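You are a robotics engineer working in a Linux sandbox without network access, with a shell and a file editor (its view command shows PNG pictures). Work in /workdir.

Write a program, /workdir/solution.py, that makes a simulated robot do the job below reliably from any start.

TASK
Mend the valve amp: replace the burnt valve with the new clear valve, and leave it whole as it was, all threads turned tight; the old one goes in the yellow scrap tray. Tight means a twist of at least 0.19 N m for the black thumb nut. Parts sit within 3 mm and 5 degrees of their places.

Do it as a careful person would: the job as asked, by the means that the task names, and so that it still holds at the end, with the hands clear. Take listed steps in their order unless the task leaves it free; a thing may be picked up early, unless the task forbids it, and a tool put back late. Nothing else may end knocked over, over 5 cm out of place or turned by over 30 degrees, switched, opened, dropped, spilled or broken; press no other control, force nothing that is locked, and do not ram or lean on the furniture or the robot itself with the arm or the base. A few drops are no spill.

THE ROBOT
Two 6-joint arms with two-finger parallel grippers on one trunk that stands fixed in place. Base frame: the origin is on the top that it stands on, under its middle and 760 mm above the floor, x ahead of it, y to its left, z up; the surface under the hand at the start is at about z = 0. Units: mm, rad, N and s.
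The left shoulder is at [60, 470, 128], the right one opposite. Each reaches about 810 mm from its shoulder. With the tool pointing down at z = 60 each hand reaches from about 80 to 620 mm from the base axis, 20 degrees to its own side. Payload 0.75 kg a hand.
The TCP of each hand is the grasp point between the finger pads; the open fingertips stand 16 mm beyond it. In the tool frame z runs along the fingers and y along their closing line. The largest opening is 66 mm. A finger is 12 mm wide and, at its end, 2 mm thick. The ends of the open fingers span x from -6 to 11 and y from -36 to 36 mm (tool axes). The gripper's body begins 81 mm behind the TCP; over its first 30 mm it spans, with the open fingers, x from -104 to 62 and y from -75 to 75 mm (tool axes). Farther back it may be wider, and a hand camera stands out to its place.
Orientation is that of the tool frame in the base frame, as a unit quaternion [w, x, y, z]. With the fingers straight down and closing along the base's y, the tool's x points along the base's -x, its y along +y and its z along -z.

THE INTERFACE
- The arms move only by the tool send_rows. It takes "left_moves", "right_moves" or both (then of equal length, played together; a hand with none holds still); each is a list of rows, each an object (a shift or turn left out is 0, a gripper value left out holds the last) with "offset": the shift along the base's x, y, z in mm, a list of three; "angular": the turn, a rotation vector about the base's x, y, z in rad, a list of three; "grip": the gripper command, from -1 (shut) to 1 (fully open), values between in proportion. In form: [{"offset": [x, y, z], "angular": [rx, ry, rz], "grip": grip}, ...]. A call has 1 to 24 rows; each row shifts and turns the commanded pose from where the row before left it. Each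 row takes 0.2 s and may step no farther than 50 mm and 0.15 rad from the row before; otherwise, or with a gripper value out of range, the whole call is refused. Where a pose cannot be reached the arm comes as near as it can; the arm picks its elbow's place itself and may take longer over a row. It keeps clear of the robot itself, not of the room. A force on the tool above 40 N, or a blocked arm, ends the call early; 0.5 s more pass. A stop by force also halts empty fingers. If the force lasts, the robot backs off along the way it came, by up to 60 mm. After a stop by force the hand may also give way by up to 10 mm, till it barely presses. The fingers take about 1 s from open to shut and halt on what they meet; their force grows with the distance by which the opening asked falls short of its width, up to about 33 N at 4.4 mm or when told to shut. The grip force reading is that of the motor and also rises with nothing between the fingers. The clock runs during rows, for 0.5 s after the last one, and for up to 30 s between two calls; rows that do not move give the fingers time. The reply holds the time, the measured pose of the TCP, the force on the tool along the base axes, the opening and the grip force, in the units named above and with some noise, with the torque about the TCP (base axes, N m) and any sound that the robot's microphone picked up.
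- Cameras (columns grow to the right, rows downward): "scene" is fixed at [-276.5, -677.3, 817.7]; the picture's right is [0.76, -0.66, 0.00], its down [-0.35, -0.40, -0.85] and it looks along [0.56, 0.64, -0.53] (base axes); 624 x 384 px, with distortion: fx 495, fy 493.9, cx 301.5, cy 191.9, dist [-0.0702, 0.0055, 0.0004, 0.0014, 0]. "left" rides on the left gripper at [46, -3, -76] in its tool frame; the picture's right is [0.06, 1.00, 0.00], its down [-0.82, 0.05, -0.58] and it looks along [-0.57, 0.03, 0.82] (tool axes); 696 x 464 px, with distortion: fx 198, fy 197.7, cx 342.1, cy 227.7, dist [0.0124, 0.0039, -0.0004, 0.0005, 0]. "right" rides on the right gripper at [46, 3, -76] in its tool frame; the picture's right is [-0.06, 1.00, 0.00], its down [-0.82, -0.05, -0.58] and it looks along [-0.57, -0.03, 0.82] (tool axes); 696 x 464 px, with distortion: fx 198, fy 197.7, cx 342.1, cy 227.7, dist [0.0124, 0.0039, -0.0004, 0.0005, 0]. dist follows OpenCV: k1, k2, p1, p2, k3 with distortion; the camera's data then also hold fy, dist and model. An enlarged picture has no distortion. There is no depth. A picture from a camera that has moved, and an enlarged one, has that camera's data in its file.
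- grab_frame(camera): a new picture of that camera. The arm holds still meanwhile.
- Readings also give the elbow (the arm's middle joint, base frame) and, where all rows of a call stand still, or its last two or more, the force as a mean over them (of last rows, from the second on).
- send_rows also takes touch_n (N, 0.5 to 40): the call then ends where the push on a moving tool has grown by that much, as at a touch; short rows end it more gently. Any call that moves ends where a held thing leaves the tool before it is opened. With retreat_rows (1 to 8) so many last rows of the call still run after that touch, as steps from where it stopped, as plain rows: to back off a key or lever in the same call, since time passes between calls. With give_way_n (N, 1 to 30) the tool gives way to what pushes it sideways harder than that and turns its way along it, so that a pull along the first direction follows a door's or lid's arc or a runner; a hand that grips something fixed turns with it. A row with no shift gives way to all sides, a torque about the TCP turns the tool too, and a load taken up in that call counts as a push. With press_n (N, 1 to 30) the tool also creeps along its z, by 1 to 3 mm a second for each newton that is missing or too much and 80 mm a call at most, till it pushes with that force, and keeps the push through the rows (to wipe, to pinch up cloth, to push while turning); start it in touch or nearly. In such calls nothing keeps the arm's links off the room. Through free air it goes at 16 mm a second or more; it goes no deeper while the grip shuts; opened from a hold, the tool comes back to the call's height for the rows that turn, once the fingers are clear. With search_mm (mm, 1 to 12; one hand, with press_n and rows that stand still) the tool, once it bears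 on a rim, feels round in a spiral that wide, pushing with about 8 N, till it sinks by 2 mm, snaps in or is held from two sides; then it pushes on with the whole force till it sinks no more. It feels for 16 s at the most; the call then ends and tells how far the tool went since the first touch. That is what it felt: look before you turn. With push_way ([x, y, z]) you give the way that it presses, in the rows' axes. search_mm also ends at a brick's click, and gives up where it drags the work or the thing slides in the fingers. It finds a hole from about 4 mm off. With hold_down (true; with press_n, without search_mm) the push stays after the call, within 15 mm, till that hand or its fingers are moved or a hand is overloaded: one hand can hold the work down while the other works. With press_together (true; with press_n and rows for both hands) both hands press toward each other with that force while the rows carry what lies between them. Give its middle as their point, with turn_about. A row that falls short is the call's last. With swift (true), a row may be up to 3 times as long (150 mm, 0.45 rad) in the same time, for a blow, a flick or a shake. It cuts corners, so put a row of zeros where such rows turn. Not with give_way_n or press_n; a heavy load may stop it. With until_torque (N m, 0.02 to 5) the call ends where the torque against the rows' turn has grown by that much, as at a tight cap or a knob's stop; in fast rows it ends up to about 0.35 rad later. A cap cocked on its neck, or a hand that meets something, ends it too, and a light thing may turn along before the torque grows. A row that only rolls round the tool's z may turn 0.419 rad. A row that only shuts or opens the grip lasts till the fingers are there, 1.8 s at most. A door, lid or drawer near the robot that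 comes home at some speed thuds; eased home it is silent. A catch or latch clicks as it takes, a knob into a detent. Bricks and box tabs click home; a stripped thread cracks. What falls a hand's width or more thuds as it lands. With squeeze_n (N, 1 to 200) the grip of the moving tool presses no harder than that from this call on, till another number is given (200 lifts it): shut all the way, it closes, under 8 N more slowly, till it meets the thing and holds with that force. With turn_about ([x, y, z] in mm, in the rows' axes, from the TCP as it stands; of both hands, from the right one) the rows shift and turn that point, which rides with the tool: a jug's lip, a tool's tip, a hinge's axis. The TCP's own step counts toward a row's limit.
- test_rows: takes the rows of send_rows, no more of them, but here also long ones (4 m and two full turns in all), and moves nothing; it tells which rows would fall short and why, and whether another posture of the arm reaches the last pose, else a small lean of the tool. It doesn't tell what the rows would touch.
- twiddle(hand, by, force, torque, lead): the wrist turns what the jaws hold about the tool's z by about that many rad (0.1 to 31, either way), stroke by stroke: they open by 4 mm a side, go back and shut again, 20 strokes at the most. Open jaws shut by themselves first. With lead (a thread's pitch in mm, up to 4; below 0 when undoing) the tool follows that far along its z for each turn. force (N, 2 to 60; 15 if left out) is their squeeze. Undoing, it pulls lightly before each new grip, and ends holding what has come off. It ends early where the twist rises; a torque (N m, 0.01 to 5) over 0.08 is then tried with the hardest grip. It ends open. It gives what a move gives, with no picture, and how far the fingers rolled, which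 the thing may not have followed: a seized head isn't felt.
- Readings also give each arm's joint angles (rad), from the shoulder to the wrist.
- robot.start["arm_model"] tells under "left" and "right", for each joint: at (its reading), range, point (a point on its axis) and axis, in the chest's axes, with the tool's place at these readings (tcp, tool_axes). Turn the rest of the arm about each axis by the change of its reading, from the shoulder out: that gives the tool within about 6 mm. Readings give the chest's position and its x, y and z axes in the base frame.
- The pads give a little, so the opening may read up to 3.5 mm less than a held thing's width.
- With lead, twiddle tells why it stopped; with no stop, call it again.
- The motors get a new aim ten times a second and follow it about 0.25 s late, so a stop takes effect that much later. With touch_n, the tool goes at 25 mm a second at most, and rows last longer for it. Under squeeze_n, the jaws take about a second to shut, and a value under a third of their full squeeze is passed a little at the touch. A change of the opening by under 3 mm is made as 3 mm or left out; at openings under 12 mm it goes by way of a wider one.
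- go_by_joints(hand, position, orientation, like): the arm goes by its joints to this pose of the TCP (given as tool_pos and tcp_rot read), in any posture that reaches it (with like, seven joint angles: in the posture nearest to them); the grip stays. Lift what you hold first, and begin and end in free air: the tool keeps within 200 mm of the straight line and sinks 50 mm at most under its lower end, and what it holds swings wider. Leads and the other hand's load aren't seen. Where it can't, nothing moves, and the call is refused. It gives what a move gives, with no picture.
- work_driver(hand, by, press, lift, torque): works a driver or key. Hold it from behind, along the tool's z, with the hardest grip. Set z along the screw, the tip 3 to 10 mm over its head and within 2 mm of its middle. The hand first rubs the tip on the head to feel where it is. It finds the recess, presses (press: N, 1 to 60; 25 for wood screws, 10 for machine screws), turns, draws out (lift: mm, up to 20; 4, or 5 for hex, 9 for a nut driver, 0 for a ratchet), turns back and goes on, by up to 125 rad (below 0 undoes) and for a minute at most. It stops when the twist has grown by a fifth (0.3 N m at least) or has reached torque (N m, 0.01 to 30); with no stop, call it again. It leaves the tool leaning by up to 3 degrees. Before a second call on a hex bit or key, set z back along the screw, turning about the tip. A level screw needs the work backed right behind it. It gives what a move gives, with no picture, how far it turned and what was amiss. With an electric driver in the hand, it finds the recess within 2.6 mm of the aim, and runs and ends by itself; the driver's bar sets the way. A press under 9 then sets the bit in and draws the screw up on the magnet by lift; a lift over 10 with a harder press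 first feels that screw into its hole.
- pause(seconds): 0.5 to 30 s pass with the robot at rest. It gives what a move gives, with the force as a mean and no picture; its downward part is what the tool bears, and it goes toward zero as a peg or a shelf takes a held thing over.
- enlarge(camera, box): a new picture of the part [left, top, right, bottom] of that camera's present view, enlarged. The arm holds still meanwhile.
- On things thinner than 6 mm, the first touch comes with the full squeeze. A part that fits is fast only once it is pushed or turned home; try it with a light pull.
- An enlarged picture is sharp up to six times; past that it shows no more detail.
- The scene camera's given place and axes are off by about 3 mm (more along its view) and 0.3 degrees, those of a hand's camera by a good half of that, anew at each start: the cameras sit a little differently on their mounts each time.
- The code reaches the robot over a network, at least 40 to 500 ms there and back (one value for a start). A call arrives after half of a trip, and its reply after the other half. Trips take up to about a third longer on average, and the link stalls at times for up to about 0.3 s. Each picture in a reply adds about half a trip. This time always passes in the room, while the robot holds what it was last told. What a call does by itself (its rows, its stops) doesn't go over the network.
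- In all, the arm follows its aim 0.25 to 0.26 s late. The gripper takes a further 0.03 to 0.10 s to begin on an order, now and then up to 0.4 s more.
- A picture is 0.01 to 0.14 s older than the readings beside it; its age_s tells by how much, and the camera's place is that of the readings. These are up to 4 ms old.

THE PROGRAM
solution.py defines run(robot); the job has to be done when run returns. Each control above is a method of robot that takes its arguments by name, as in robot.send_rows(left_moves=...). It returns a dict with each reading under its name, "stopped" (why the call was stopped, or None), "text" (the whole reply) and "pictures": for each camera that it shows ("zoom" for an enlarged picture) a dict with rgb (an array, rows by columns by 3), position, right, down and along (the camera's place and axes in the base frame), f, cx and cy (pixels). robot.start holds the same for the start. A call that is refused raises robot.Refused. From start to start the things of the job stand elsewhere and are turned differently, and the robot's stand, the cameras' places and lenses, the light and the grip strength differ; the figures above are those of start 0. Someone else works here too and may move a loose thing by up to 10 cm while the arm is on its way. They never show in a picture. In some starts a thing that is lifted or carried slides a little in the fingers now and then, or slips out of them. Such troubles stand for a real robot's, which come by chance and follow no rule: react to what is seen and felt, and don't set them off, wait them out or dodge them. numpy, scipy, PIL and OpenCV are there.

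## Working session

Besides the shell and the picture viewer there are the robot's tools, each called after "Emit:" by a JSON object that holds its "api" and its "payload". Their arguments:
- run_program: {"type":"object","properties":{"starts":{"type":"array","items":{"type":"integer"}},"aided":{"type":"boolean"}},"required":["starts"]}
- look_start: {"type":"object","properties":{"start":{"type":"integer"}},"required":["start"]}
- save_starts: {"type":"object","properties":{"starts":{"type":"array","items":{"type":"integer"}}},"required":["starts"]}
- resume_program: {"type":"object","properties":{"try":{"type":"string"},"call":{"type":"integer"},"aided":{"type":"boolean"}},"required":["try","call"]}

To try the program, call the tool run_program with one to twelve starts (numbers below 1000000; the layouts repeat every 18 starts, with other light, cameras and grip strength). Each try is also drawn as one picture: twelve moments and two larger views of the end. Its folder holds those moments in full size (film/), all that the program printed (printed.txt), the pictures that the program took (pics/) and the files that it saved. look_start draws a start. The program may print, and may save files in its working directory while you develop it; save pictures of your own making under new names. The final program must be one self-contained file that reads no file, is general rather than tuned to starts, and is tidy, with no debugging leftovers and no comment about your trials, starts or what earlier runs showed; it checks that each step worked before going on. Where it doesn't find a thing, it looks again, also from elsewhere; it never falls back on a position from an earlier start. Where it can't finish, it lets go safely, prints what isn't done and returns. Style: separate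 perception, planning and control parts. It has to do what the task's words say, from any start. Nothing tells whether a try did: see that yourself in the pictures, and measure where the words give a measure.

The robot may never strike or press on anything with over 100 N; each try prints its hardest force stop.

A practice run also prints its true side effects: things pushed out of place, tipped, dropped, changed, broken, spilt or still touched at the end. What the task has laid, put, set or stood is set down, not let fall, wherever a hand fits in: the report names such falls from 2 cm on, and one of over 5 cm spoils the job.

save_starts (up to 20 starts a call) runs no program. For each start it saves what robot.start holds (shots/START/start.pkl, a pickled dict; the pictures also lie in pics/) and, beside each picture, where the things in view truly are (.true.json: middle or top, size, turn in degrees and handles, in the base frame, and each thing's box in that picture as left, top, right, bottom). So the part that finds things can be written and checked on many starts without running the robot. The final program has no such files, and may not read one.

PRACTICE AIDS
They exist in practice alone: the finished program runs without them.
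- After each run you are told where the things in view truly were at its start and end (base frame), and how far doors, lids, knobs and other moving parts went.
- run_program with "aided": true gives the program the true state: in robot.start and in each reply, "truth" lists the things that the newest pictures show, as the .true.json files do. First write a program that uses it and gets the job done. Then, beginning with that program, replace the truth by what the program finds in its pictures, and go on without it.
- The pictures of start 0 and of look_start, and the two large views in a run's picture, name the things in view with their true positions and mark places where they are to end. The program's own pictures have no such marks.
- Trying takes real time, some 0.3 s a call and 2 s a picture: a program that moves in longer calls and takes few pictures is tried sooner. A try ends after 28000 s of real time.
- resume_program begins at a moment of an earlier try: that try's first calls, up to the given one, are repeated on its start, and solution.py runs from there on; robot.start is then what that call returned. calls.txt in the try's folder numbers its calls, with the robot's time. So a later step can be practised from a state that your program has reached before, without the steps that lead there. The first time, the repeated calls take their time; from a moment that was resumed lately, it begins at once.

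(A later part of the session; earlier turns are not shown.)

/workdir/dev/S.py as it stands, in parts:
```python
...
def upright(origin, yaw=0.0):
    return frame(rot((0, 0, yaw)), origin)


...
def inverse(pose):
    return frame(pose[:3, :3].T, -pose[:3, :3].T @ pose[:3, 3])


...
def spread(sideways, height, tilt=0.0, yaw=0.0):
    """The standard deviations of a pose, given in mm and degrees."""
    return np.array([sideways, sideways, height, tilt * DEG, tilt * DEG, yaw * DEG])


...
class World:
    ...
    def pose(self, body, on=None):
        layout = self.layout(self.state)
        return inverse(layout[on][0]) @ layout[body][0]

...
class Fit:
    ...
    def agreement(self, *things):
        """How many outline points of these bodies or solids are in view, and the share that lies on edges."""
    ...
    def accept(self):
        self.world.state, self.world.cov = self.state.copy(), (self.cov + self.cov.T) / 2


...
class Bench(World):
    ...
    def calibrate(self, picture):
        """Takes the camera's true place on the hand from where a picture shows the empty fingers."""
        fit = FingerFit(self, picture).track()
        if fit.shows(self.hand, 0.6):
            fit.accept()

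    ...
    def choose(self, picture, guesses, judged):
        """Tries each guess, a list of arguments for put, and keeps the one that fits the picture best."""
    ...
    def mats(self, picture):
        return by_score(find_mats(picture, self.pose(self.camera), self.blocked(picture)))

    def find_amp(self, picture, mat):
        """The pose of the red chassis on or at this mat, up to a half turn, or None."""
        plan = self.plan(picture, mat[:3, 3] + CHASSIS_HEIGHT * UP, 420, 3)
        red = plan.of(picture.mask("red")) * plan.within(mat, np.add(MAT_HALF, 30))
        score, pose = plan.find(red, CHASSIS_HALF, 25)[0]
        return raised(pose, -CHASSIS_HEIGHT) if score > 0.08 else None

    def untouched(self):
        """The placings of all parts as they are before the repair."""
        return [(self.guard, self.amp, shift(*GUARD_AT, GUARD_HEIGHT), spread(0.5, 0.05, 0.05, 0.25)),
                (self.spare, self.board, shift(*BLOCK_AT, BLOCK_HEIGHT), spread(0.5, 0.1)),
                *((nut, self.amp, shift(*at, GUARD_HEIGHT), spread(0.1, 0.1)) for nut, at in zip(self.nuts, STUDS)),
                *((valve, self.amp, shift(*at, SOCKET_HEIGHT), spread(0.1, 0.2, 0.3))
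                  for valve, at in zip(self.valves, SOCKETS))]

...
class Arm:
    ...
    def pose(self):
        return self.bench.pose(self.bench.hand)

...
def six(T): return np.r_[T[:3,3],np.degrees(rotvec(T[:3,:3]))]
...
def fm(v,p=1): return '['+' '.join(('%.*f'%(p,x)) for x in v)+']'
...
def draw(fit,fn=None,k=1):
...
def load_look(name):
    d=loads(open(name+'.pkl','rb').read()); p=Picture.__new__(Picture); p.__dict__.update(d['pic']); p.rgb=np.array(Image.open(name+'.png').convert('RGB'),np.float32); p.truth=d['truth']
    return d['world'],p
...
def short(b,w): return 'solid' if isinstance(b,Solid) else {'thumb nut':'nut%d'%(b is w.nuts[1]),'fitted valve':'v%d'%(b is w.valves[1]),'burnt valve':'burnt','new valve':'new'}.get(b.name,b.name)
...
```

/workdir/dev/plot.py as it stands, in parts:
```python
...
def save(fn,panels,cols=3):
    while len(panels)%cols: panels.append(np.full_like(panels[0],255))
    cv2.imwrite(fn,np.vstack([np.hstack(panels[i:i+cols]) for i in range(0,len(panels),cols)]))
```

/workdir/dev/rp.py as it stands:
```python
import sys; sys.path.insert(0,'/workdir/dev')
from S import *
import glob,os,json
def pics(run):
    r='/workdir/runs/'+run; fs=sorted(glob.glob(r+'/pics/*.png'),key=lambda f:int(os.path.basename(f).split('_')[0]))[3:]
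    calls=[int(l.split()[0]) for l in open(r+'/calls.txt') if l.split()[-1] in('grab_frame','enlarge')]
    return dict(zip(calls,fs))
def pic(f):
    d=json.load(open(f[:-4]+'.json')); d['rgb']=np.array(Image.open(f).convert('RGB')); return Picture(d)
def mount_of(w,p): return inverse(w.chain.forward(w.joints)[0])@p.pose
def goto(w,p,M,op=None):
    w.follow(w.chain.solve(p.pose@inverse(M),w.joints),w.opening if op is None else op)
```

```bash
cd /workdir && grep -E "look|discover|calib|STEP|tray" runs/097_start266/log.txt | cut -c1-210; cat src/p3_search.py
```

```text
   calibrate [43.85 -2.93 -71.87 -28.09 -26.31 83.70]
== STEP 0 find the amp and the tray call 0
   calibrate [43.82 -3.02 -71.77 -28.13 -26.28 83.69]
   discover False [0.0 0.0 0.0 0.0 0.0 0.0] [0.0 0.0 0.0 0.0 0.0 0.0] [0.0 0.0 0.0 0.0 0.0 0.0]
   calibrate [43.82 -3.08 -71.76 -28.17 -26.27 83.68]
   discover False [0.0 0.0 0.0 0.0 0.0 0.0] [0.0 0.0 0.0 0.0 0.0 0.0] [0.0 0.0 0.0 0.0 0.0 0.0]
   calibrate [43.82 -3.13 -71.77 -28.19 -26.25 83.67]
   discover False [0.0 0.0 0.0 0.0 0.0 0.0] [0.0 0.0 0.0 0.0 0.0 0.0] [0.0 0.0 0.0 0.0 0.0 0.0]
   calibrate [43.83 -3.17 -71.73 -28.21 -26.24 83.66]
   discover False [0.0 0.0 0.0 0.0 0.0 0.0] [0.0 0.0 0.0 0.0 0.0 0.0] [0.0 0.0 0.0 0.0 0.0 0.0]
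   calibrate [43.84 -3.22 -71.73 -28.24 -26.24 83.65]
   discover True [274.2 147.2 11.3 0.0 0.0 -3.6] [0.3 0.2 0.0 -0.0 0.0 -0.1] [-0.1 0.2 0.1 0.3 -1.5 0.9]
#13 look board:95/0.77 amp:75/0.88 guard:214/0.88 nut0:35/0.23 nut1:34/0.53 new:17/0.65 | hand [-48.6 -74.4 315.0 -1.2 -5.1 4.0] corr [-0.0 0.1 0.0 -0.0 -0.0 -0.0]
   tray True [40.4 -238.5 0.0 0.0 -0.0 -179.4]
== STEP 1 take off the first thumb nut call 13
#18 look board:30/0.83 amp:59/0.93 guard:174/0.94 nut0:59/0.63 | hand [-26.9 -91.6 191.8 0.6 -0.1 -59.8] corr [-1.2 -0.8 -0.7 0.2 -0.3 -0.0]
#19 look board:51/0.96 amp:47/1.00 guard:206/1.00 nut0:163/0.90 | hand [-27.2 -91.7 191.6 0.8 -0.1 -59.9] corr [-0.3 -0.1 -0.2 0.1 0.0 -0.1]
#22 look board:22/1.00 amp:60/0.98 guard:174/0.97 nut0:75/0.72 | hand [-23.3 -92.5 161.5 -0.3 -0.1 -59.9] corr [0.2 -0.3 0.1 -0.2 -0.1 0.1]
#26 look board:59/0.68 amp:118/0.87 guard:123/0.89 nut0:78/0.69 new:49/0.59 | hand [-25.0 -91.9 158.7 0.4 0.6 136.3] corr [0.1 0.2 0.1 0.1 -0.0 -0.1]
#35 look board:58/0.69 amp:118/0.87 guard:122/0.91 nut0:77/0.79 new:46/0.57 | hand [-25.1 -91.5 161.0 0.2 0.0 136.3] corr [-0.2 0.3 -0.0 0.2 0.1 -0.1]
#41 look board:58/0.69 amp:104/0.90 guard:119/0.92 nut0:76/0.79 new:42/0.52 | hand [-24.7 -92.1 162.2 -0.0 -0.2 136.5] corr [-0.0 -0.1 0.2 0.0 -0.1 -0.1]
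#47 look board:56/0.73 amp:102/0.87 guard:124/0.94 nut0:76/0.80 new:42/0.57 | hand [-24.5 -92.1 163.6 -0.0 -0.2 136.2] corr [0.1 0.2 -0.0 0.0 0.0 -0.1]
#55 look board:57/0.74 amp:103/0.81 guard:121/0.93 nut0:73/0.75 new:42/0.48 | hand [-23.4 -94.4 165.4 -0.5 -0.4 136.3] corr [0.1 -0.7 0.0 -0.1 -0.0 -0.1]
#63 look board:57/0.70 amp:100/0.87 guard:119/0.95 nut0:77/0.83 new:42/0.50 | hand [-24.7 -91.9 164.5 -0.1 -0.1 136.2] corr [0.0 -0.0 -0.0 0.1 0.1 -0.2]
#69 look board:58/0.76 amp:102/0.85 guard:119/0.90 nut0:76/0.87 new:42/0.52 | hand [-24.3 -93.2 165.3 -0.4 -0.4 136.1] corr [-0.2 0.1 -0.1 -0.0 -0.0 -0.2]
#77 look board:69/0.93 amp:73/0.68 guard:141/0.95 nut0:45/0.69 nut1:19/0.53 new:33/0.61 | hand [-23.6 -94.3 204.8 -0.8 -0.6 101.8] corr [-0.0 -0.2 0.2 -0.0 0.1 0.2] | held [-23.4 -94.5 186.2 -0.8 -0.4 0.6] grip
#81 look board:59/1.00 nut0:44/0.89 | hand [-32.7 267.4 55.8 -0.9 -0.7 -18.3] corr [12.9 -0.6 0.1 -0.5 -0.7 0.4] | held [-32.1 267.0 36.6 0.4 -1.2 -119.5] grip [0.0 -0.3 19.2 -0.0 -0.2 101.2]
#87 look board:70/1.00 nut0:59/0.93 | hand [-42.3 268.8 54.9 -0.3 -1.1 -18.4] corr [1.6 -0.8 -0.2 -0.3 -0.4 0.4]
#88 look board:9/0.89 nut0:158/0.83 | hand [-42.1 268.6 55.1 -0.3 -1.1 -18.5] corr [0.2 -0.2 0.2 -0.0 0.1 -0.0]
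== STEP 2 take off the second thumb nut call 88


class Plan:
    """A level slice of the room around a point, as one picture shows it."""

    def __init__(self, picture, camera, centre, reach, cell, blocked=None):
        steps = np.arange(-reach, reach + 0.1, cell)
        self.cell, self.points = cell, centre + np.stack(np.meshgrid(steps, steps, [0.0]), -1)[:, :, 0]
        seen = apply(inverse(camera @ picture.lens), self.points)
        self.pixels = picture.project(seen).astype(np.float32)
        self.valid = picture.shows(seen, 0)
        if blocked:
            self.valid[self.valid.copy()] = ~blocked(self.points[self.valid])

    def of(self, image):
        values = cv2.remap(image.astype(np.float32), self.pixels[..., 0], self.pixels[..., 1], cv2.INTER_LINEAR)
        return values * self.valid

    def within(self, pose, half):
        return np.all(abs(apply(inverse(pose), self.points)[..., :2]) < half, axis=-1)

    def find(self, values, half, band, count=1):
        """The best places for a rectangle (or a disc, given one radius) high in value, with a low band round it."""
        size = int((norm(half) + band) / self.cell)
        grid = np.stack(np.meshgrid(*[np.arange(-size, size + 1) * self.cell] * 2), -1)
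        yaws = np.arange(0, np.pi, 3 * DEG) if len(half) == 2 else [0.0]
        scores = []
        for yaw in yaws:
            local = abs(grid @ rot((0, 0, yaw))[:2, :2]) if len(half) == 2 else norm(grid, axis=-1, keepdims=True)
            outside = (local - half).max(-1)
            kernel = ((outside < 0) * 2.0 - (outside < band)) / (outside < 0).sum()
            scores.append(cv2.filter2D(values.astype(np.float32), -1, kernel, borderType=cv2.BORDER_CONSTANT))
        turns, best = np.argmax(scores, axis=0), np.max(scores, axis=0)
        places = []
        for _ in range(count):
            at = np.unravel_index(np.argmax(best), best.shape)
            places.append((float(best[at]), upright(self.points[at], yaws[turns[at]])))
            best[norm(self.points - self.points[at], axis=-1) < 1.7 * max(half)] = -np.inf
        return places


def by_score(rated):
    """The items of (score, item) pairs, best first."""
    return [item for _, item in sorted(rated, key=lambda pair: -pair[0])]


def find_mats(picture, camera, blocked=None):
    """The scores and poses, up to a half turn, of what looks like a blue mat with something red on it."""
    plan, over = (Plan(picture, camera, (300, 0, MAT_HEIGHT + z), 750, 6, blocked) for z in (0, CHASSIS_HEIGHT))
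    red = over.of(picture.mask("red"))
    return [(score, pose) for score, pose in plan.find(plan.of(picture.mask("blue")), MAT_HALF, 60, 3)
            if score > 0.08 and red[over.within(pose, np.subtract(MAT_HALF, 20))].mean() > 0.02]


def find_bars(picture):
    """The pixels of the two ends of each slim dark patch, once in either order."""
    labels = cv2.connectedComponents(picture.mask("dark").astype(np.uint8), connectivity=4)[1]
    bars = []
    for rows, columns in value_indices(labels, ignore_value=0).values():
        if len(rows) > 20:
            (across, along), axes = np.linalg.eigh(np.cov(columns, rows))
            if along > 4 * across and len(rows) > 9 * np.sqrt(abs(along * across)):
                ends = (columns.mean(), rows.mean()) + np.outer((-1, 1), np.sqrt(3 * along) * axes[:, 1])
                bars += [ends.ravel(), ends[::-1].ravel()]
    return np.reshape(bars, (-1, 4))


def find_grilles(picture):
    """The rows of five or more evenly spaced bars, each as the pixels of its bars' ends."""
    bars, rows, used = find_bars(picture), [], set()
    near = cKDTree(bars)
    for first in range(len(bars) if len(bars) >= 10 else 0):
        for second in near.query(bars[first], 3)[1][1:]:
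            row = [first, second]
            while True:
                step = bars[row[-1]] - bars[row[-2]]
                miss, following = near.query(bars[row[-1]] + step)
                if miss >= 0.35 * norm(step) or following in row:
                    break
                row.append(following)
            rows.append(np.array(row))
    for row in sorted(rows, key=len, reverse=True):
        if len(row) >= 5 and used.isdisjoint(row // 2):
            used.update(row // 2)
            yield bars[row].reshape(-1, 2)


def slotted_poses(picture, view):
    """The poses at which some of the guard's slots look like a row of bars in a picture taken from this pose."""
    lens = np.array([[picture.focal[0], 0, picture.centre[0]], [0, picture.focal[1], picture.centre[1]], [0, 0, 1]])
    for pixels in find_grilles(picture):
        count = len(pixels) // 2
        ends = np.array([(side * SLOT_HALF[0], slot * SLOT_PITCH, 0) for slot in range(count) for side in (-1, 1)])
        for turn, origin in zip(*cv2.solvePnPGeneric(ends, pixels, lens, picture.dist, flags=cv2.SOLVEPNP_IPPE)[1:3]):
            pose = frame(rot(turn), origin.ravel())
            if pose[:3, 2] @ pose[:3, 3] > 0:
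                pose = pose @ frame(rot((0, np.pi, 0)))
            yield from (view @ pose @ shift(y=-slot * SLOT_PITCH) for slot in SLOTS if slot + count - 1 in SLOTS)


def underside_poses(picture, view):
    """The poses at which a level end of the upturned guard looks like the edge of something grey in a close-up."""
    lines = cv2.createLineSegmentDetector().detect(picture.rgb.min(-1).astype(np.uint8))[0]
    grey, slopes = picture.mask("grey"), [frame(rot((slope * DEG, 0, 0))) for slope in range(-54, 55, 6)]
    for pixels in np.reshape([] if lines is None else lines, (-1, 2, 2)):
        rays = np.c_[(pixels - picture.centre) / picture.focal, (1, 1)] @ view[:3, :3].T
        rays /= abs(rays[:, 2:])
        corners = view[:3, 3] + rays * (2 * GUARD_HALF[0] - 1) / norm(rays[1] - rays[0])
        for x, y, _ in corners - corners[::-1]:
            end = upright(corners.mean(0), np.arctan2(y, x))
            inside = apply(inverse(view) @ end, [(-12, 14, 0), (12, 14, 0), (0, 40, 0)])
            if -40 < end[2, 3] < STUD_HEIGHT + 20 and picture.shows(inside).all():
                columns, rows = picture.project(inside).astype(int).T
                if grey[rows, columns].all():
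                    yield from (end @ slope @ shift(0, GUARD_HALF[1], GUARD_DEPTH) @ UNDERSIDE for slope in slopes)


class Sign:
    """How a loose part shows from above: as a patch of a colour, so far over its support.

    The part has one of the given poses on that patch, shifted by up to reach. It counts as found
    where the given share of its outline lies on edges, in a picture with the given zoom.
    """

    def __init__(self, colour, half, height, poses, reach, doubt, share, zoom=3.0):
        self.colour, self.half, self.height = colour, half, height
        self.poses, self.reach, self.doubt, self.share, self.zoom = poses, reach, doubt, share, zoom


def lying(length, yaw=0.0, slope=0.0):
    """The pose of a round part that lies with its middle at the origin, or with one end propped up from there."""
    middle = upright((0, 0, 0.45 * length * abs(slope)), yaw)
    return middle @ frame(rot((0, slope - np.pi / 2, 0))) @ shift(z=-length / 2)


FALLEN_NUTS = [shift(z=-8.0), *(raised(lying(NUT_HEIGHT, yaw * DEG), NUT_RADIUS - 8.0) for yaw in range(0, 360, 15))]
UNDERSIDE = frame(rot((0, np.pi, 0)), (0, 0, -GUARD_DEPTH))
FALLEN_VALVES = [lying(VALVE_HEIGHT, yaw * DEG, slope * DEG) @ shift(z=18)
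                 for yaw in range(0, 360, 8) for slope in (-22, 0, 22, 42)]
SIGNS = {
    "nut": Sign("dull", (NUT_RADIUS + 3,), 8.0, FALLEN_NUTS, 7.5, spread(2.5, 3, 4), 0.66, 5.5),
    "guard": Sign("grey", GUARD_HALF, GUARD_DEPTH, [shift()], 6, spread(4, 6, 8, 4), 0.68),
    "valve": Sign("dark", (VALVE_RADIUS + 3,), VALVE_RADIUS, FALLEN_VALVES, 21, (5, 2, 3, 4 * DEG, 10 * DEG, 0), 0.54),
}


class Bench(World):
    """The world of this job: a board with the amp, a spare valve and the scrap tray on it."""

    GRIP_PLAY = np.array([0.4, 0, 1.0, 0, 0.6 * DEG, 0])

    def __init__(self, chain, mount):
        super().__init__(chain, mount)
        self.board, self.amp = self.add("board", BOARD), self.add("amp", AMP)
        self.guard, self.tray = self.add("guard", GUARD), self.add("tray", TRAY)
        self.nuts = [self.add("thumb nut", NUT) for _ in STUDS]
        self.valves = [self.add("fitted valve", VALVE) for _ in SOCKETS]
        self.spare = self.add("new valve", CLEAR_VALVE)
        self.taken_from = None

    @property
    def held(self):
        return next((body for body in self.parts if body.parent is self.hand), None)

    def take(self, body):
        """From now on the part goes with the hand, midway between the fingers."""
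        self.taken_from, seat = (body.parent, self.pose(body, body.parent)), self.pose(body, self.hand)
        seat[1, 3] = seat[1, 2] * (seat[:3, 2] @ seat[:3, 3])
        self.put(body, self.hand, seat, spread(0.2, 0.5, 0.4, 0.5 * (body is self.guard)))

    def lose(self, body):
        """Gives a part up for lost. What is left of its estimate is the place where it last rested."""
        body.last_seen = self.middle(body)
        rest = self.taken_from if body is self.held else (body.parent, self.pose(body, body.parent))
        self.put(body, *rest, spread(0, 0))
        body.located = False

    def lies(self, body):
        return body is not self.guard and tilt_of(self.pose(body)) > 45 * DEG

    def on_edge(self, body):
        return body is self.guard and abs(self.pose(body, self.hand if body is self.held else None)[2, 0]) > 0.6

    def upturned(self, body):
        return body is self.guard and not self.on_edge(body) and self.pose(body)[2, 2] < 0

    def on_rim(self, body):
        return body.kind == "nut" and body is not self.held and self.lies(body)

    def middle(self, body, on=None):
        return apply(self.pose(body, on), {"valve": VALVE_MIDDLE, "nut": NUT_HEIGHT / 2}.get(body.kind, 0) * UP)

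    def offset(self, body, seat):
        """How far a part lies beside and over a seat on the amp, and by how much it is turned from it."""
        pose = inverse(seat) @ self.pose(body, self.amp)
        turn = norm(rotvec(pose[:3, :3])) if body is self.guard else tilt_of(pose)
        return norm(pose[:2, 3]), pose[2, 3], turn

    def sits(self, body, seat, height=11.0):
        """Whether a part is on a seat of the amp, or at most so far over it."""
        beside, over, turn = self.offset(body, seat)
        return body is not self.held and beside < 4 and over < height and turn < 10 * DEG

    def in_tray(self, body):
        middle = self.middle(body, self.tray)
        return body is not self.held and np.all(abs(middle[:2]) < np.subtract(TRAY_HALF, 15)) and middle[2] < 28

    def blocked(self, picture, by_parts=False):
        """A test for the points that the fingers hide in the present view, and the parts too if asked."""
        layout = self.layout(self.state)
        if by_parts:
            return lambda points: Fit(self, picture).hidden(points, layout, margin=2.0)
        return lambda points: self.behind_fingers(apply(inverse(layout[self.camera][0]), points))

    def plan(self, picture, centre, reach, cell, by_parts=False):
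        return Plan(picture, self.pose(self.camera), centre, reach, cell, self.blocked(picture, by_parts))

    def calibrate(self, picture):
        """Takes the camera's true place on the hand from where a picture shows the empty fingers."""
        fit = FingerFit(self, picture).track()
        if fit.shows(self.hand, 0.6):
            fit.accept()

    def update(self, picture):
        """Follows all located parts in a new picture."""
        for body in (self.board, self.amp):
            self.loosen(body, spread(0.15, 0, 0, 0.03))
        if self.guard.parent is self.amp:
            self.loosen(self.guard, spread(0.6, 0, 0, 0.25))
        if self.held:
            play = twist_map(inverse(self.held.seat)) * self.GRIP_PLAY
            self.cov[self.held.slot, self.held.slot] += play @ play.T
        fit = self.check_slide(self.check_hand(Fit(self, picture).track()))
        fit.accept()
        if self.guard.located and self.guard.parent is not self.amp:
            self.count_slots(picture)
            fit.match(2)
        return fit

    def check_hand(self, fit):
        """The fit, or a clearly better one that has the hand farther off its expected place."""
        before, (count, share) = self.snapshot(), fit.agreement(self.board, self.amp)
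        if count > 40 and share < 0.6:
            self.loosen(self.hand, 5 * self.HAND_ERROR)
            freer = Fit(self, fit.picture).track()
            if freer.agreement(self.board, self.amp)[1] > 0.75:
                return freer
            self.restore(before)
        return fit

    def check_slide(self, fit):
        """The fit, or a clearly better one that has the held part slid along the fingers, or the guard tipped."""
        before, body = self.snapshot(), self.held
        if body and not fit.shows(body, 0.8):
            seat, doubt = self.pose(body, self.hand), spread(0.2, 1.5, 0.4, 0.5 * (body is self.guard))
            seats = [raised(seat, way) for way in (-3, 2, 5, 8)]
            seats += [seat @ frame(rot((angle * DEG, 0, 0))) for angle in (-9, -6, -3, 3, 6, 9) if body is self.guard]
            guesses = [[(body, self.hand, each, doubt)] for each in seats]
            share, slid = fit.agreement(body)[1], self.choose(fit.picture, guesses, [body])
            if slid.shows(body, share + 0.12):
                return slid
            self.restore(before)
        return fit

    def count_slots(self, picture):
        """The guard also fits a picture when it is placed whole slots off; this moves it to where it fits best."""
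        seat, along, rated = self.guard.seat, self.pose(self.guard, self.guard.parent)[:3, 1], []
        for slots in range(-3, 4):
            self.guard.seat, fit = shift(*slots * SLOT_PITCH * along) @ seat, Fit(self, picture)
            fit.match(2)
            rated.append((fit.score(self.guard) + 5 * (slots == 0), self.guard.seat))
        self.guard.seat = by_score(rated)[0]

    def choose(self, picture, guesses, judged):
        """Tries each guess, a list of arguments for put, and keeps the one that fits the picture best."""
        before, trials = self.snapshot(), []
        for guess in guesses:
            self.restore(before)
            for placing in guess:
                self.put(*placing)
            fit = Fit(self, picture).track()
            trials.append((fit.score(*judged), (fit, self.snapshot())))
        fit, best = by_score(trials)[0]
        self.restore(best)
        return fit

    def mats(self, picture):
        return by_score(find_mats(picture, self.pose(self.camera), self.blocked(picture)))

    def find_amp(self, picture, mat):
        """The pose of the red chassis on or at this mat, up to a half turn, or None."""
        plan = self.plan(picture, mat[:3, 3] + CHASSIS_HEIGHT * UP, 420, 3)
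        red = plan.of(picture.mask("red")) * plan.within(mat, np.add(MAT_HALF, 30))
        score, pose = plan.find(red, CHASSIS_HALF, 25)[0]
        return raised(pose, -CHASSIS_HEIGHT) if score > 0.08 else None

    def untouched(self):
        """The placings of all parts as they are before the repair."""
        return [(self.guard, self.amp, shift(*GUARD_AT, GUARD_HEIGHT), spread(0.5, 0.05, 0.05, 0.25)),
                (self.spare, self.board, shift(*BLOCK_AT, BLOCK_HEIGHT), spread(0.5, 0.1)),
                *((nut, self.amp, shift(*at, GUARD_HEIGHT), spread(0.1, 0.1)) for nut, at in zip(self.nuts, STUDS)),
                *((valve, self.amp, shift(*at, SOCKET_HEIGHT), spread(0.1, 0.2, 0.3))
                  for valve, at in zip(self.valves, SOCKETS))]

    def discover(self, picture):
        """Locates the board and the amp in a view from above. True if they are seen beyond doubt."""
        if not self.held:
            self.calibrate(picture)
        if self.amp.located:
            fit = Fit(self, picture).track()
            if fit.shows(BOARD[0], 0.65) and fit.shows(AMP[0], 0.65):
                fit.accept()
                return True
        parts = [] if self.amp.located else self.untouched()
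        turns = [upright((0, 0, 0), yaw) for yaw in (0, np.pi)]
        for mat in self.mats(picture):
            amp, before = self.find_amp(picture, mat), self.snapshot()
            if amp is None:
                continue
            guesses = [[(self.board, None, mat @ first, spread(30, 2, 0.1, 4)),
                        (self.amp, self.board, inverse(mat @ first) @ amp @ second, spread(12, 0.1, 0.03, 3)), *parts]
                       for first in turns for second in turns]
            fit = self.choose(picture, guesses, self.bodies)
            if fit.shows(self.board, 0.65) and fit.shows(self.amp) and (not parts or fit.shows(self.guard, 0.6)):
                fit.accept()
                return True
            self.restore(before)
        return False

    def on_board(self, pose):
        """A pose at the mat's height as a seat on the board, lowered to the table where it is beside the mat."""
        seat = inverse(self.pose(self.board)) @ pose
        return seat if np.all(abs(seat[:2, 3]) < np.add(MAT_HALF, 5)) else raised(seat, -MAT_HEIGHT)

    def tray_colour(self, picture, plan):
        """Where a plan has the tray's colour. Off the mat, only a pure yellow tells it from wood."""
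        pale = picture.mask("warm") | picture.mask("glaring") & ~picture.mask("blue")
        return np.where(plan.within(self.pose(self.board), MAT_HALF), plan.of(pale), plan.of(picture.mask("yellow")))

    def find_tray(self, picture):
        """Locates the tray, if most of it is in view."""
        self.tray.located, board = False, self.pose(self.board)
        plan = self.plan(picture, board[:3, 3] + 15 * UP, 440, 3.5, by_parts=True)
        yellow = self.tray_colour(picture, plan) * plan.within(board, np.add(MAT_HALF, 130))
        score, pose = plan.find(yellow + 0.5 * ~plan.valid, TRAY_HALF, 20)[0]
        if score > 0.47:
            self.put(self.tray, self.board, self.on_board(raised(pose, -15)), spread(0, 0))
        return self.tray.located

    def tray_floor(self, picture):
        """The shares of the tray's floor, as far as it is in view, that are yellow and that something dark covers."""
        tray = self.pose(self.tray)
        plan = self.plan(picture, tray[:3, 3] + (TRAY_HEIGHT + 3) * UP, 70, 2, by_parts=True)
        floor = plan.within(tray, np.subtract(TRAY_HALF, 6)) & plan.valid
        if not floor.any():
            return 0.0, 0.0
        light = plan.of(picture.rgb.max(-1))[floor]
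        return self.tray_colour(picture, plan)[floor].mean(), np.mean(light < 0.35 * np.percentile(light, 70))

    def supports(self, body):
        """The level tops that a loose part may lie on, each with its half size."""
        tops = [(self.board, shift(-60), np.add(MAT_HALF, (90, 150))),
                (self.amp, shift(z=CHASSIS_HEIGHT), CHASSIS_HALF), (self.guard, shift(), GUARD_HALF)]
        if body is self.guard:
            tops = [tops[0], (self.amp, shift(z=GUARD_HEIGHT - GUARD_DEPTH), np.add(CHASSIS_HALF, 30))]
        return [(top, self.pose(top) @ at, half) for top, at, half in tops if top.located and top is not self.held]

    def patches(self, body, picture):
        """The patches of a picture that are likeliest to be a lost part, as poses on the board."""
        sign, rated = SIGNS[body.kind], []
        mask, hidden = picture.mask(sign.colour), self.blocked(picture, by_parts=True)
        for top, surface, half in self.supports(body):
            plan = self.plan(picture, surface[:3, 3] + sign.height * UP, max(half) + max(sign.half) + 20, 2.5)
            for score, patch in plan.find(plan.of(mask), sign.half, 6, 40):
                point = patch[:3, 3]
                if score > 0.15 and np.all(abs(apply(inverse(surface), point)[:2]) < half) and not hidden(point[None]):
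                    seat = self.on_board(patch) if top is self.board else inverse(self.pose(self.board)) @ patch
                    rated.append((score - norm((point - body.last_seen)[:2]) / 1000, seat))
        return by_score(rated)[:4]

    def likely_seats(self, body, patch, picture):
        """The poses on the board that a part may have at a patch. On other parts, a nut can only lie flat."""
        sign = SIGNS[body.kind]
        seats = [patch @ pose for pose in sign.poses]
        if body is self.guard:
            view = self.pose(self.camera, self.board) @ picture.lens
            for poses in (slotted_poses(picture, view), underside_poses(picture, view)):
                resting = [pose for pose in poses if -30 < pose[2, 3] - GUARD_HALF[1] * abs(pose[2, 1]) < STUD_HEIGHT]
                if resting:
                    return seats + resting
        return seats[:1] if body.kind == "nut" and patch[2, 3] > sign.height + 5 else seats

    def recognise(self, body, patch, picture):
        """Locates a lost part, if a close picture shows it at this patch."""
        sign, before, rated = SIGNS[body.kind], self.snapshot(), []
        for seat in self.likely_seats(body, patch, picture):
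            self.put(body, self.board, seat, sign.doubt)
            contrast, way = Fit(self, picture).slide(body, sign.reach)
            body.seat = shift(*way @ self.pose(self.board)[:3, :3]) @ seat
            rated.append((contrast + self.in_colour(body, picture), body.seat))
        self.restore(before)
        return self.confirm([(body, self.board, seat, sign.doubt) for seat in by_score(rated)[:3]], picture, sign.share)

    def recall(self, body, picture):
        """Locates a lost part, if a close picture shows it where it last rested."""
        return self.confirm([(body, body.parent, body.seat, spread(2, 2, 2, 2 * (body is self.guard)))], picture, 0.58)

    def confirm(self, placings, picture, share):
        body, before = placings[0][0], self.snapshot()
        fit = self.choose(picture, [[placing] for placing in placings], [body])
        if fit.shows(body, share) and fit.agreement(body)[0] > 40 and self.genuine(body, fit):
            fit.accept()
        else:
            self.restore(before)
        return body.located

    def genuine(self, body, fit):
        """Tells a part from others of its kind, and the guard's plain underside, by its holes, from other strips."""
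        others = [other for other in self.parts if other.kind == body.kind and other is not body]
        if any(norm(self.middle(other) - self.middle(body)) < 11 for other in others):
            return False
        if self.upturned(body):
            return fit.shows(GUARD[0], 0.65) and fit.agreement(*GUARD_HOLES)[1] > 0.6
        return self.in_colour(body, fit.picture)

    def in_colour(self, body, picture):
        """Whether a part is coloured as it should be: of the fallen valves, only the burnt one is sooty."""
        return body.kind != "valve" or not self.lies(body) or self.sooty(picture, body) != (body is self.spare)

    def light_on(self, picture, body, points):
        """The logarithm of the brightness at a grid of points on a part."""
        pose = inverse(self.pose(self.camera) @ picture.lens) @ self.pose(body)
        return CUES["light"](picture.colours(picture.project(apply(pose, points))))

    def gloss(self, picture, valve):
        """How strongly the top of a valve mirrors the room: a good valve's does, a burnt one's is dull."""
        dome = [lathe([(radius, VALVE_HEIGHT - 0.03 * radius ** 2)]) for radius in np.arange(3, 12.1, 0.5)]
        light = self.light_on(picture, valve, dome)
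        return float(np.mean(abs(light[2:] - light[:-2])) + np.mean(abs(light - np.roll(light, 1, axis=1))))

    def sooty(self, picture, valve):
        """Whether the near side of a lying valve is much darker at its waist than at its top, as a burnt one's is."""
        x, y = self.pose(self.camera, valve)[:2, 3]
        side = [GLASS_RADIUS * heading_way(np.arctan2(y, x) + turn) for turn in np.linspace(-0.7, 0.7, 9)]
        waist, top = self.light_on(picture, valve, [
            [point + (SOOT_HEIGHT + way * z) * UP for point in side for z in range(3, 16)] for way in (-1, 1)])
        return np.percentile(waist, 85) < np.percentile(top, 15) - 0.4
```

```bash
cd /workdir && ls runs/097_start266 | grep "d.pkl"; sed -n 1,30p runs/097_start266/log.txt | grep "^#" | cut -c1-110; cd dev; cat > t52.py <<'E'
from rp import *
out=[]
for f in sorted(glob.glob('/workdir/runs/%s/L*d.pkl'%sys.argv[1])):
    w,p=load_look(f[:-4]); print(f[-9:], 'mats',[fm(six(m)) for m in w.mats(p)])
    w.calibrate(p)
    parts=w.untouched(); turns=[upright((0,0,0),y) for y in(0,np.pi)]; im=p.rgb.astype(np.uint8)
    for mat in w.mats(p)[:1]:
        amp=w.find_amp(p,mat)
        if amp is None: print('no amp'); continue
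        print(' amp',fm(six(amp)))
        guesses=[[(w.board,None,mat@a,spread(30,2,0.1,4)),(w.amp,w.board,inverse(mat@a)@amp@b,spread(12,0.1,0.03,3)),*parts] for a in turns for b in turns]
        fit=w.choose(p,guesses,w.bodies); fit.accept()
        print(' ',' '.join('%s:%d/%.2f'%(short(b,w),*fit.agreement(b)) for b in w.parts),fm(six(w.pose(w.board))),fm(six(w.pose(w.amp,w.board))),fm(np.degrees(w.state[:6])))
        im=draw(fit)
    out.append(im)
while len(out)%3: out.append(out[0]*0)
Image.fromarray(np.vstack([np.hstack(out[i:i+3]) for i in range(0,len(out),3)])).save('/workdir/v/n.png')
E
python t52.py 097_start266
```

```text
L004d.pkl
L006d.pkl
L008d.pkl
L010d.pkl
L012d.pkl
#1 go_by_joints t 1.6 p [342.8 356.4 317.7] J6 0.379 F [0.0 -0.2 1.4] T [-0.02 -0.02 -0.01] op 66.0 0.1  
#2 1r [0.0 0.0 0.0] 0.00 g66 t 2.5 p [342.8 356.4 317.6] J6 0.379 F [0.4 -0.4 1.8] T [-0.02 0.03 -0.01] op 66.
#3 10r [-92.7 -206.5 9.3] 0.00 t 5.4 p [249.1 152.1 321.5] J6 1.026 F [-2.5 4.3 -3.6] T [-0.06 0.01 -0.10] op 
#5 3r [-6.8 25.3 10.9] -0.04 t 8.2 p [244.1 172.6 330.9] J6 0.972 F [1.5 -3.6 2.1] T [-0.04 -0.02 0.04] op 66.
#7 4r [5.2 50.6 -1.6] 0.05 t 11.4 p [249.1 222.9 333.0] J6 0.916 F [3.2 -3.5 2.5] T [0.05 0.08 0.08] op 66.0 0
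#9 4r [-10.2 -61.6 -3.5] -0.10 t 14.5 p [239.0 165.3 328.2] J6 0.941 F [-1.9 3.7 -4.6] T [-0.01 -0.02 -0.05] o
L004d.pkl mats ['[258.0 162.0 11.0 0.0 0.0 177.0]']
 amp [261.0 162.0 11.0 0.0 0.0 174.0]
  board:88/0.82 amp:98/0.90 guard:208/0.58 nut0:34/0.35 nut1:34/0.35 v0:0/0.00 v1:0/0.00 new:21/0.67 [271.8 150.4 11.3 0.0 0.0 -3.8] [-0.4 0.2 0.0 -0.0 0.0 0.0] [-0.1 0.1 0.1 -0.1 -1.4 0.5]
L006d.pkl mats ['[258.0 168.0 11.0 0.0 0.0 177.0]']
 amp [258.0 162.0 11.0 0.0 0.0 174.0]
  board:87/0.86 amp:92/0.96 guard:207/0.40 nut0:33/0.36 nut1:34/0.41 v0:0/0.00 v1:0/0.00 new:19/0.58 [271.3 152.5 11.3 0.0 0.0 -3.8] [-0.5 -1.0 0.0 -0.0 0.0 -0.1] [-0.1 0.0 0.1 -0.2 -1.4 0.5]
L008d.pkl mats ['[252.0 162.0 11.0 0.0 0.0 174.0]']
 amp [255.0 159.0 11.0 0.0 0.0 174.0]
  board:97/0.84 amp:97/0.95 guard:211/0.33 nut0:33/0.45 nut1:35/0.43 v0:0/0.00 v1:0/0.00 new:16/0.88 [263.8 152.4 11.2 0.0 0.0 -5.2] [-0.3 -0.9 0.0 -0.0 0.0 -0.0] [0.2 -0.0 0.1 -0.1 -1.2 -0.6]
L010d.pkl mats ['[252.0 168.0 11.0 0.0 0.0 174.0]']
 amp [261.0 159.0 11.0 0.0 0.0 174.0]
  board:79/0.92 amp:74/0.96 guard:206/0.45 nut0:35/0.34 nut1:34/0.41 v0:0/0.00 v1:0/0.00 new:20/0.60 [268.0 149.2 11.3 0.0 0.0 -5.1] [-0.0 -0.3 0.0 -0.0 0.0 0.0] [0.2 0.0 0.2 0.1 -1.3 -0.5]
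L012d.pkl mats ['[264.0 168.0 11.0 0.0 0.0 177.0]']
 amp [267.0 159.0 11.0 0.0 0.0 174.0]
  board:95/0.78 amp:73/0.90 guard:214/0.92 nut0:35/0.31 nut1:34/0.53 v0:2/1.00 v1:3/0.33 new:17/0.71 [274.2 147.2 11.3 0.0 0.0 -3.6] [0.3 0.2 0.0 -0.0 0.0 -0.1] [-0.1 0.2 0.1 0.3 -1.5 0.9]
```

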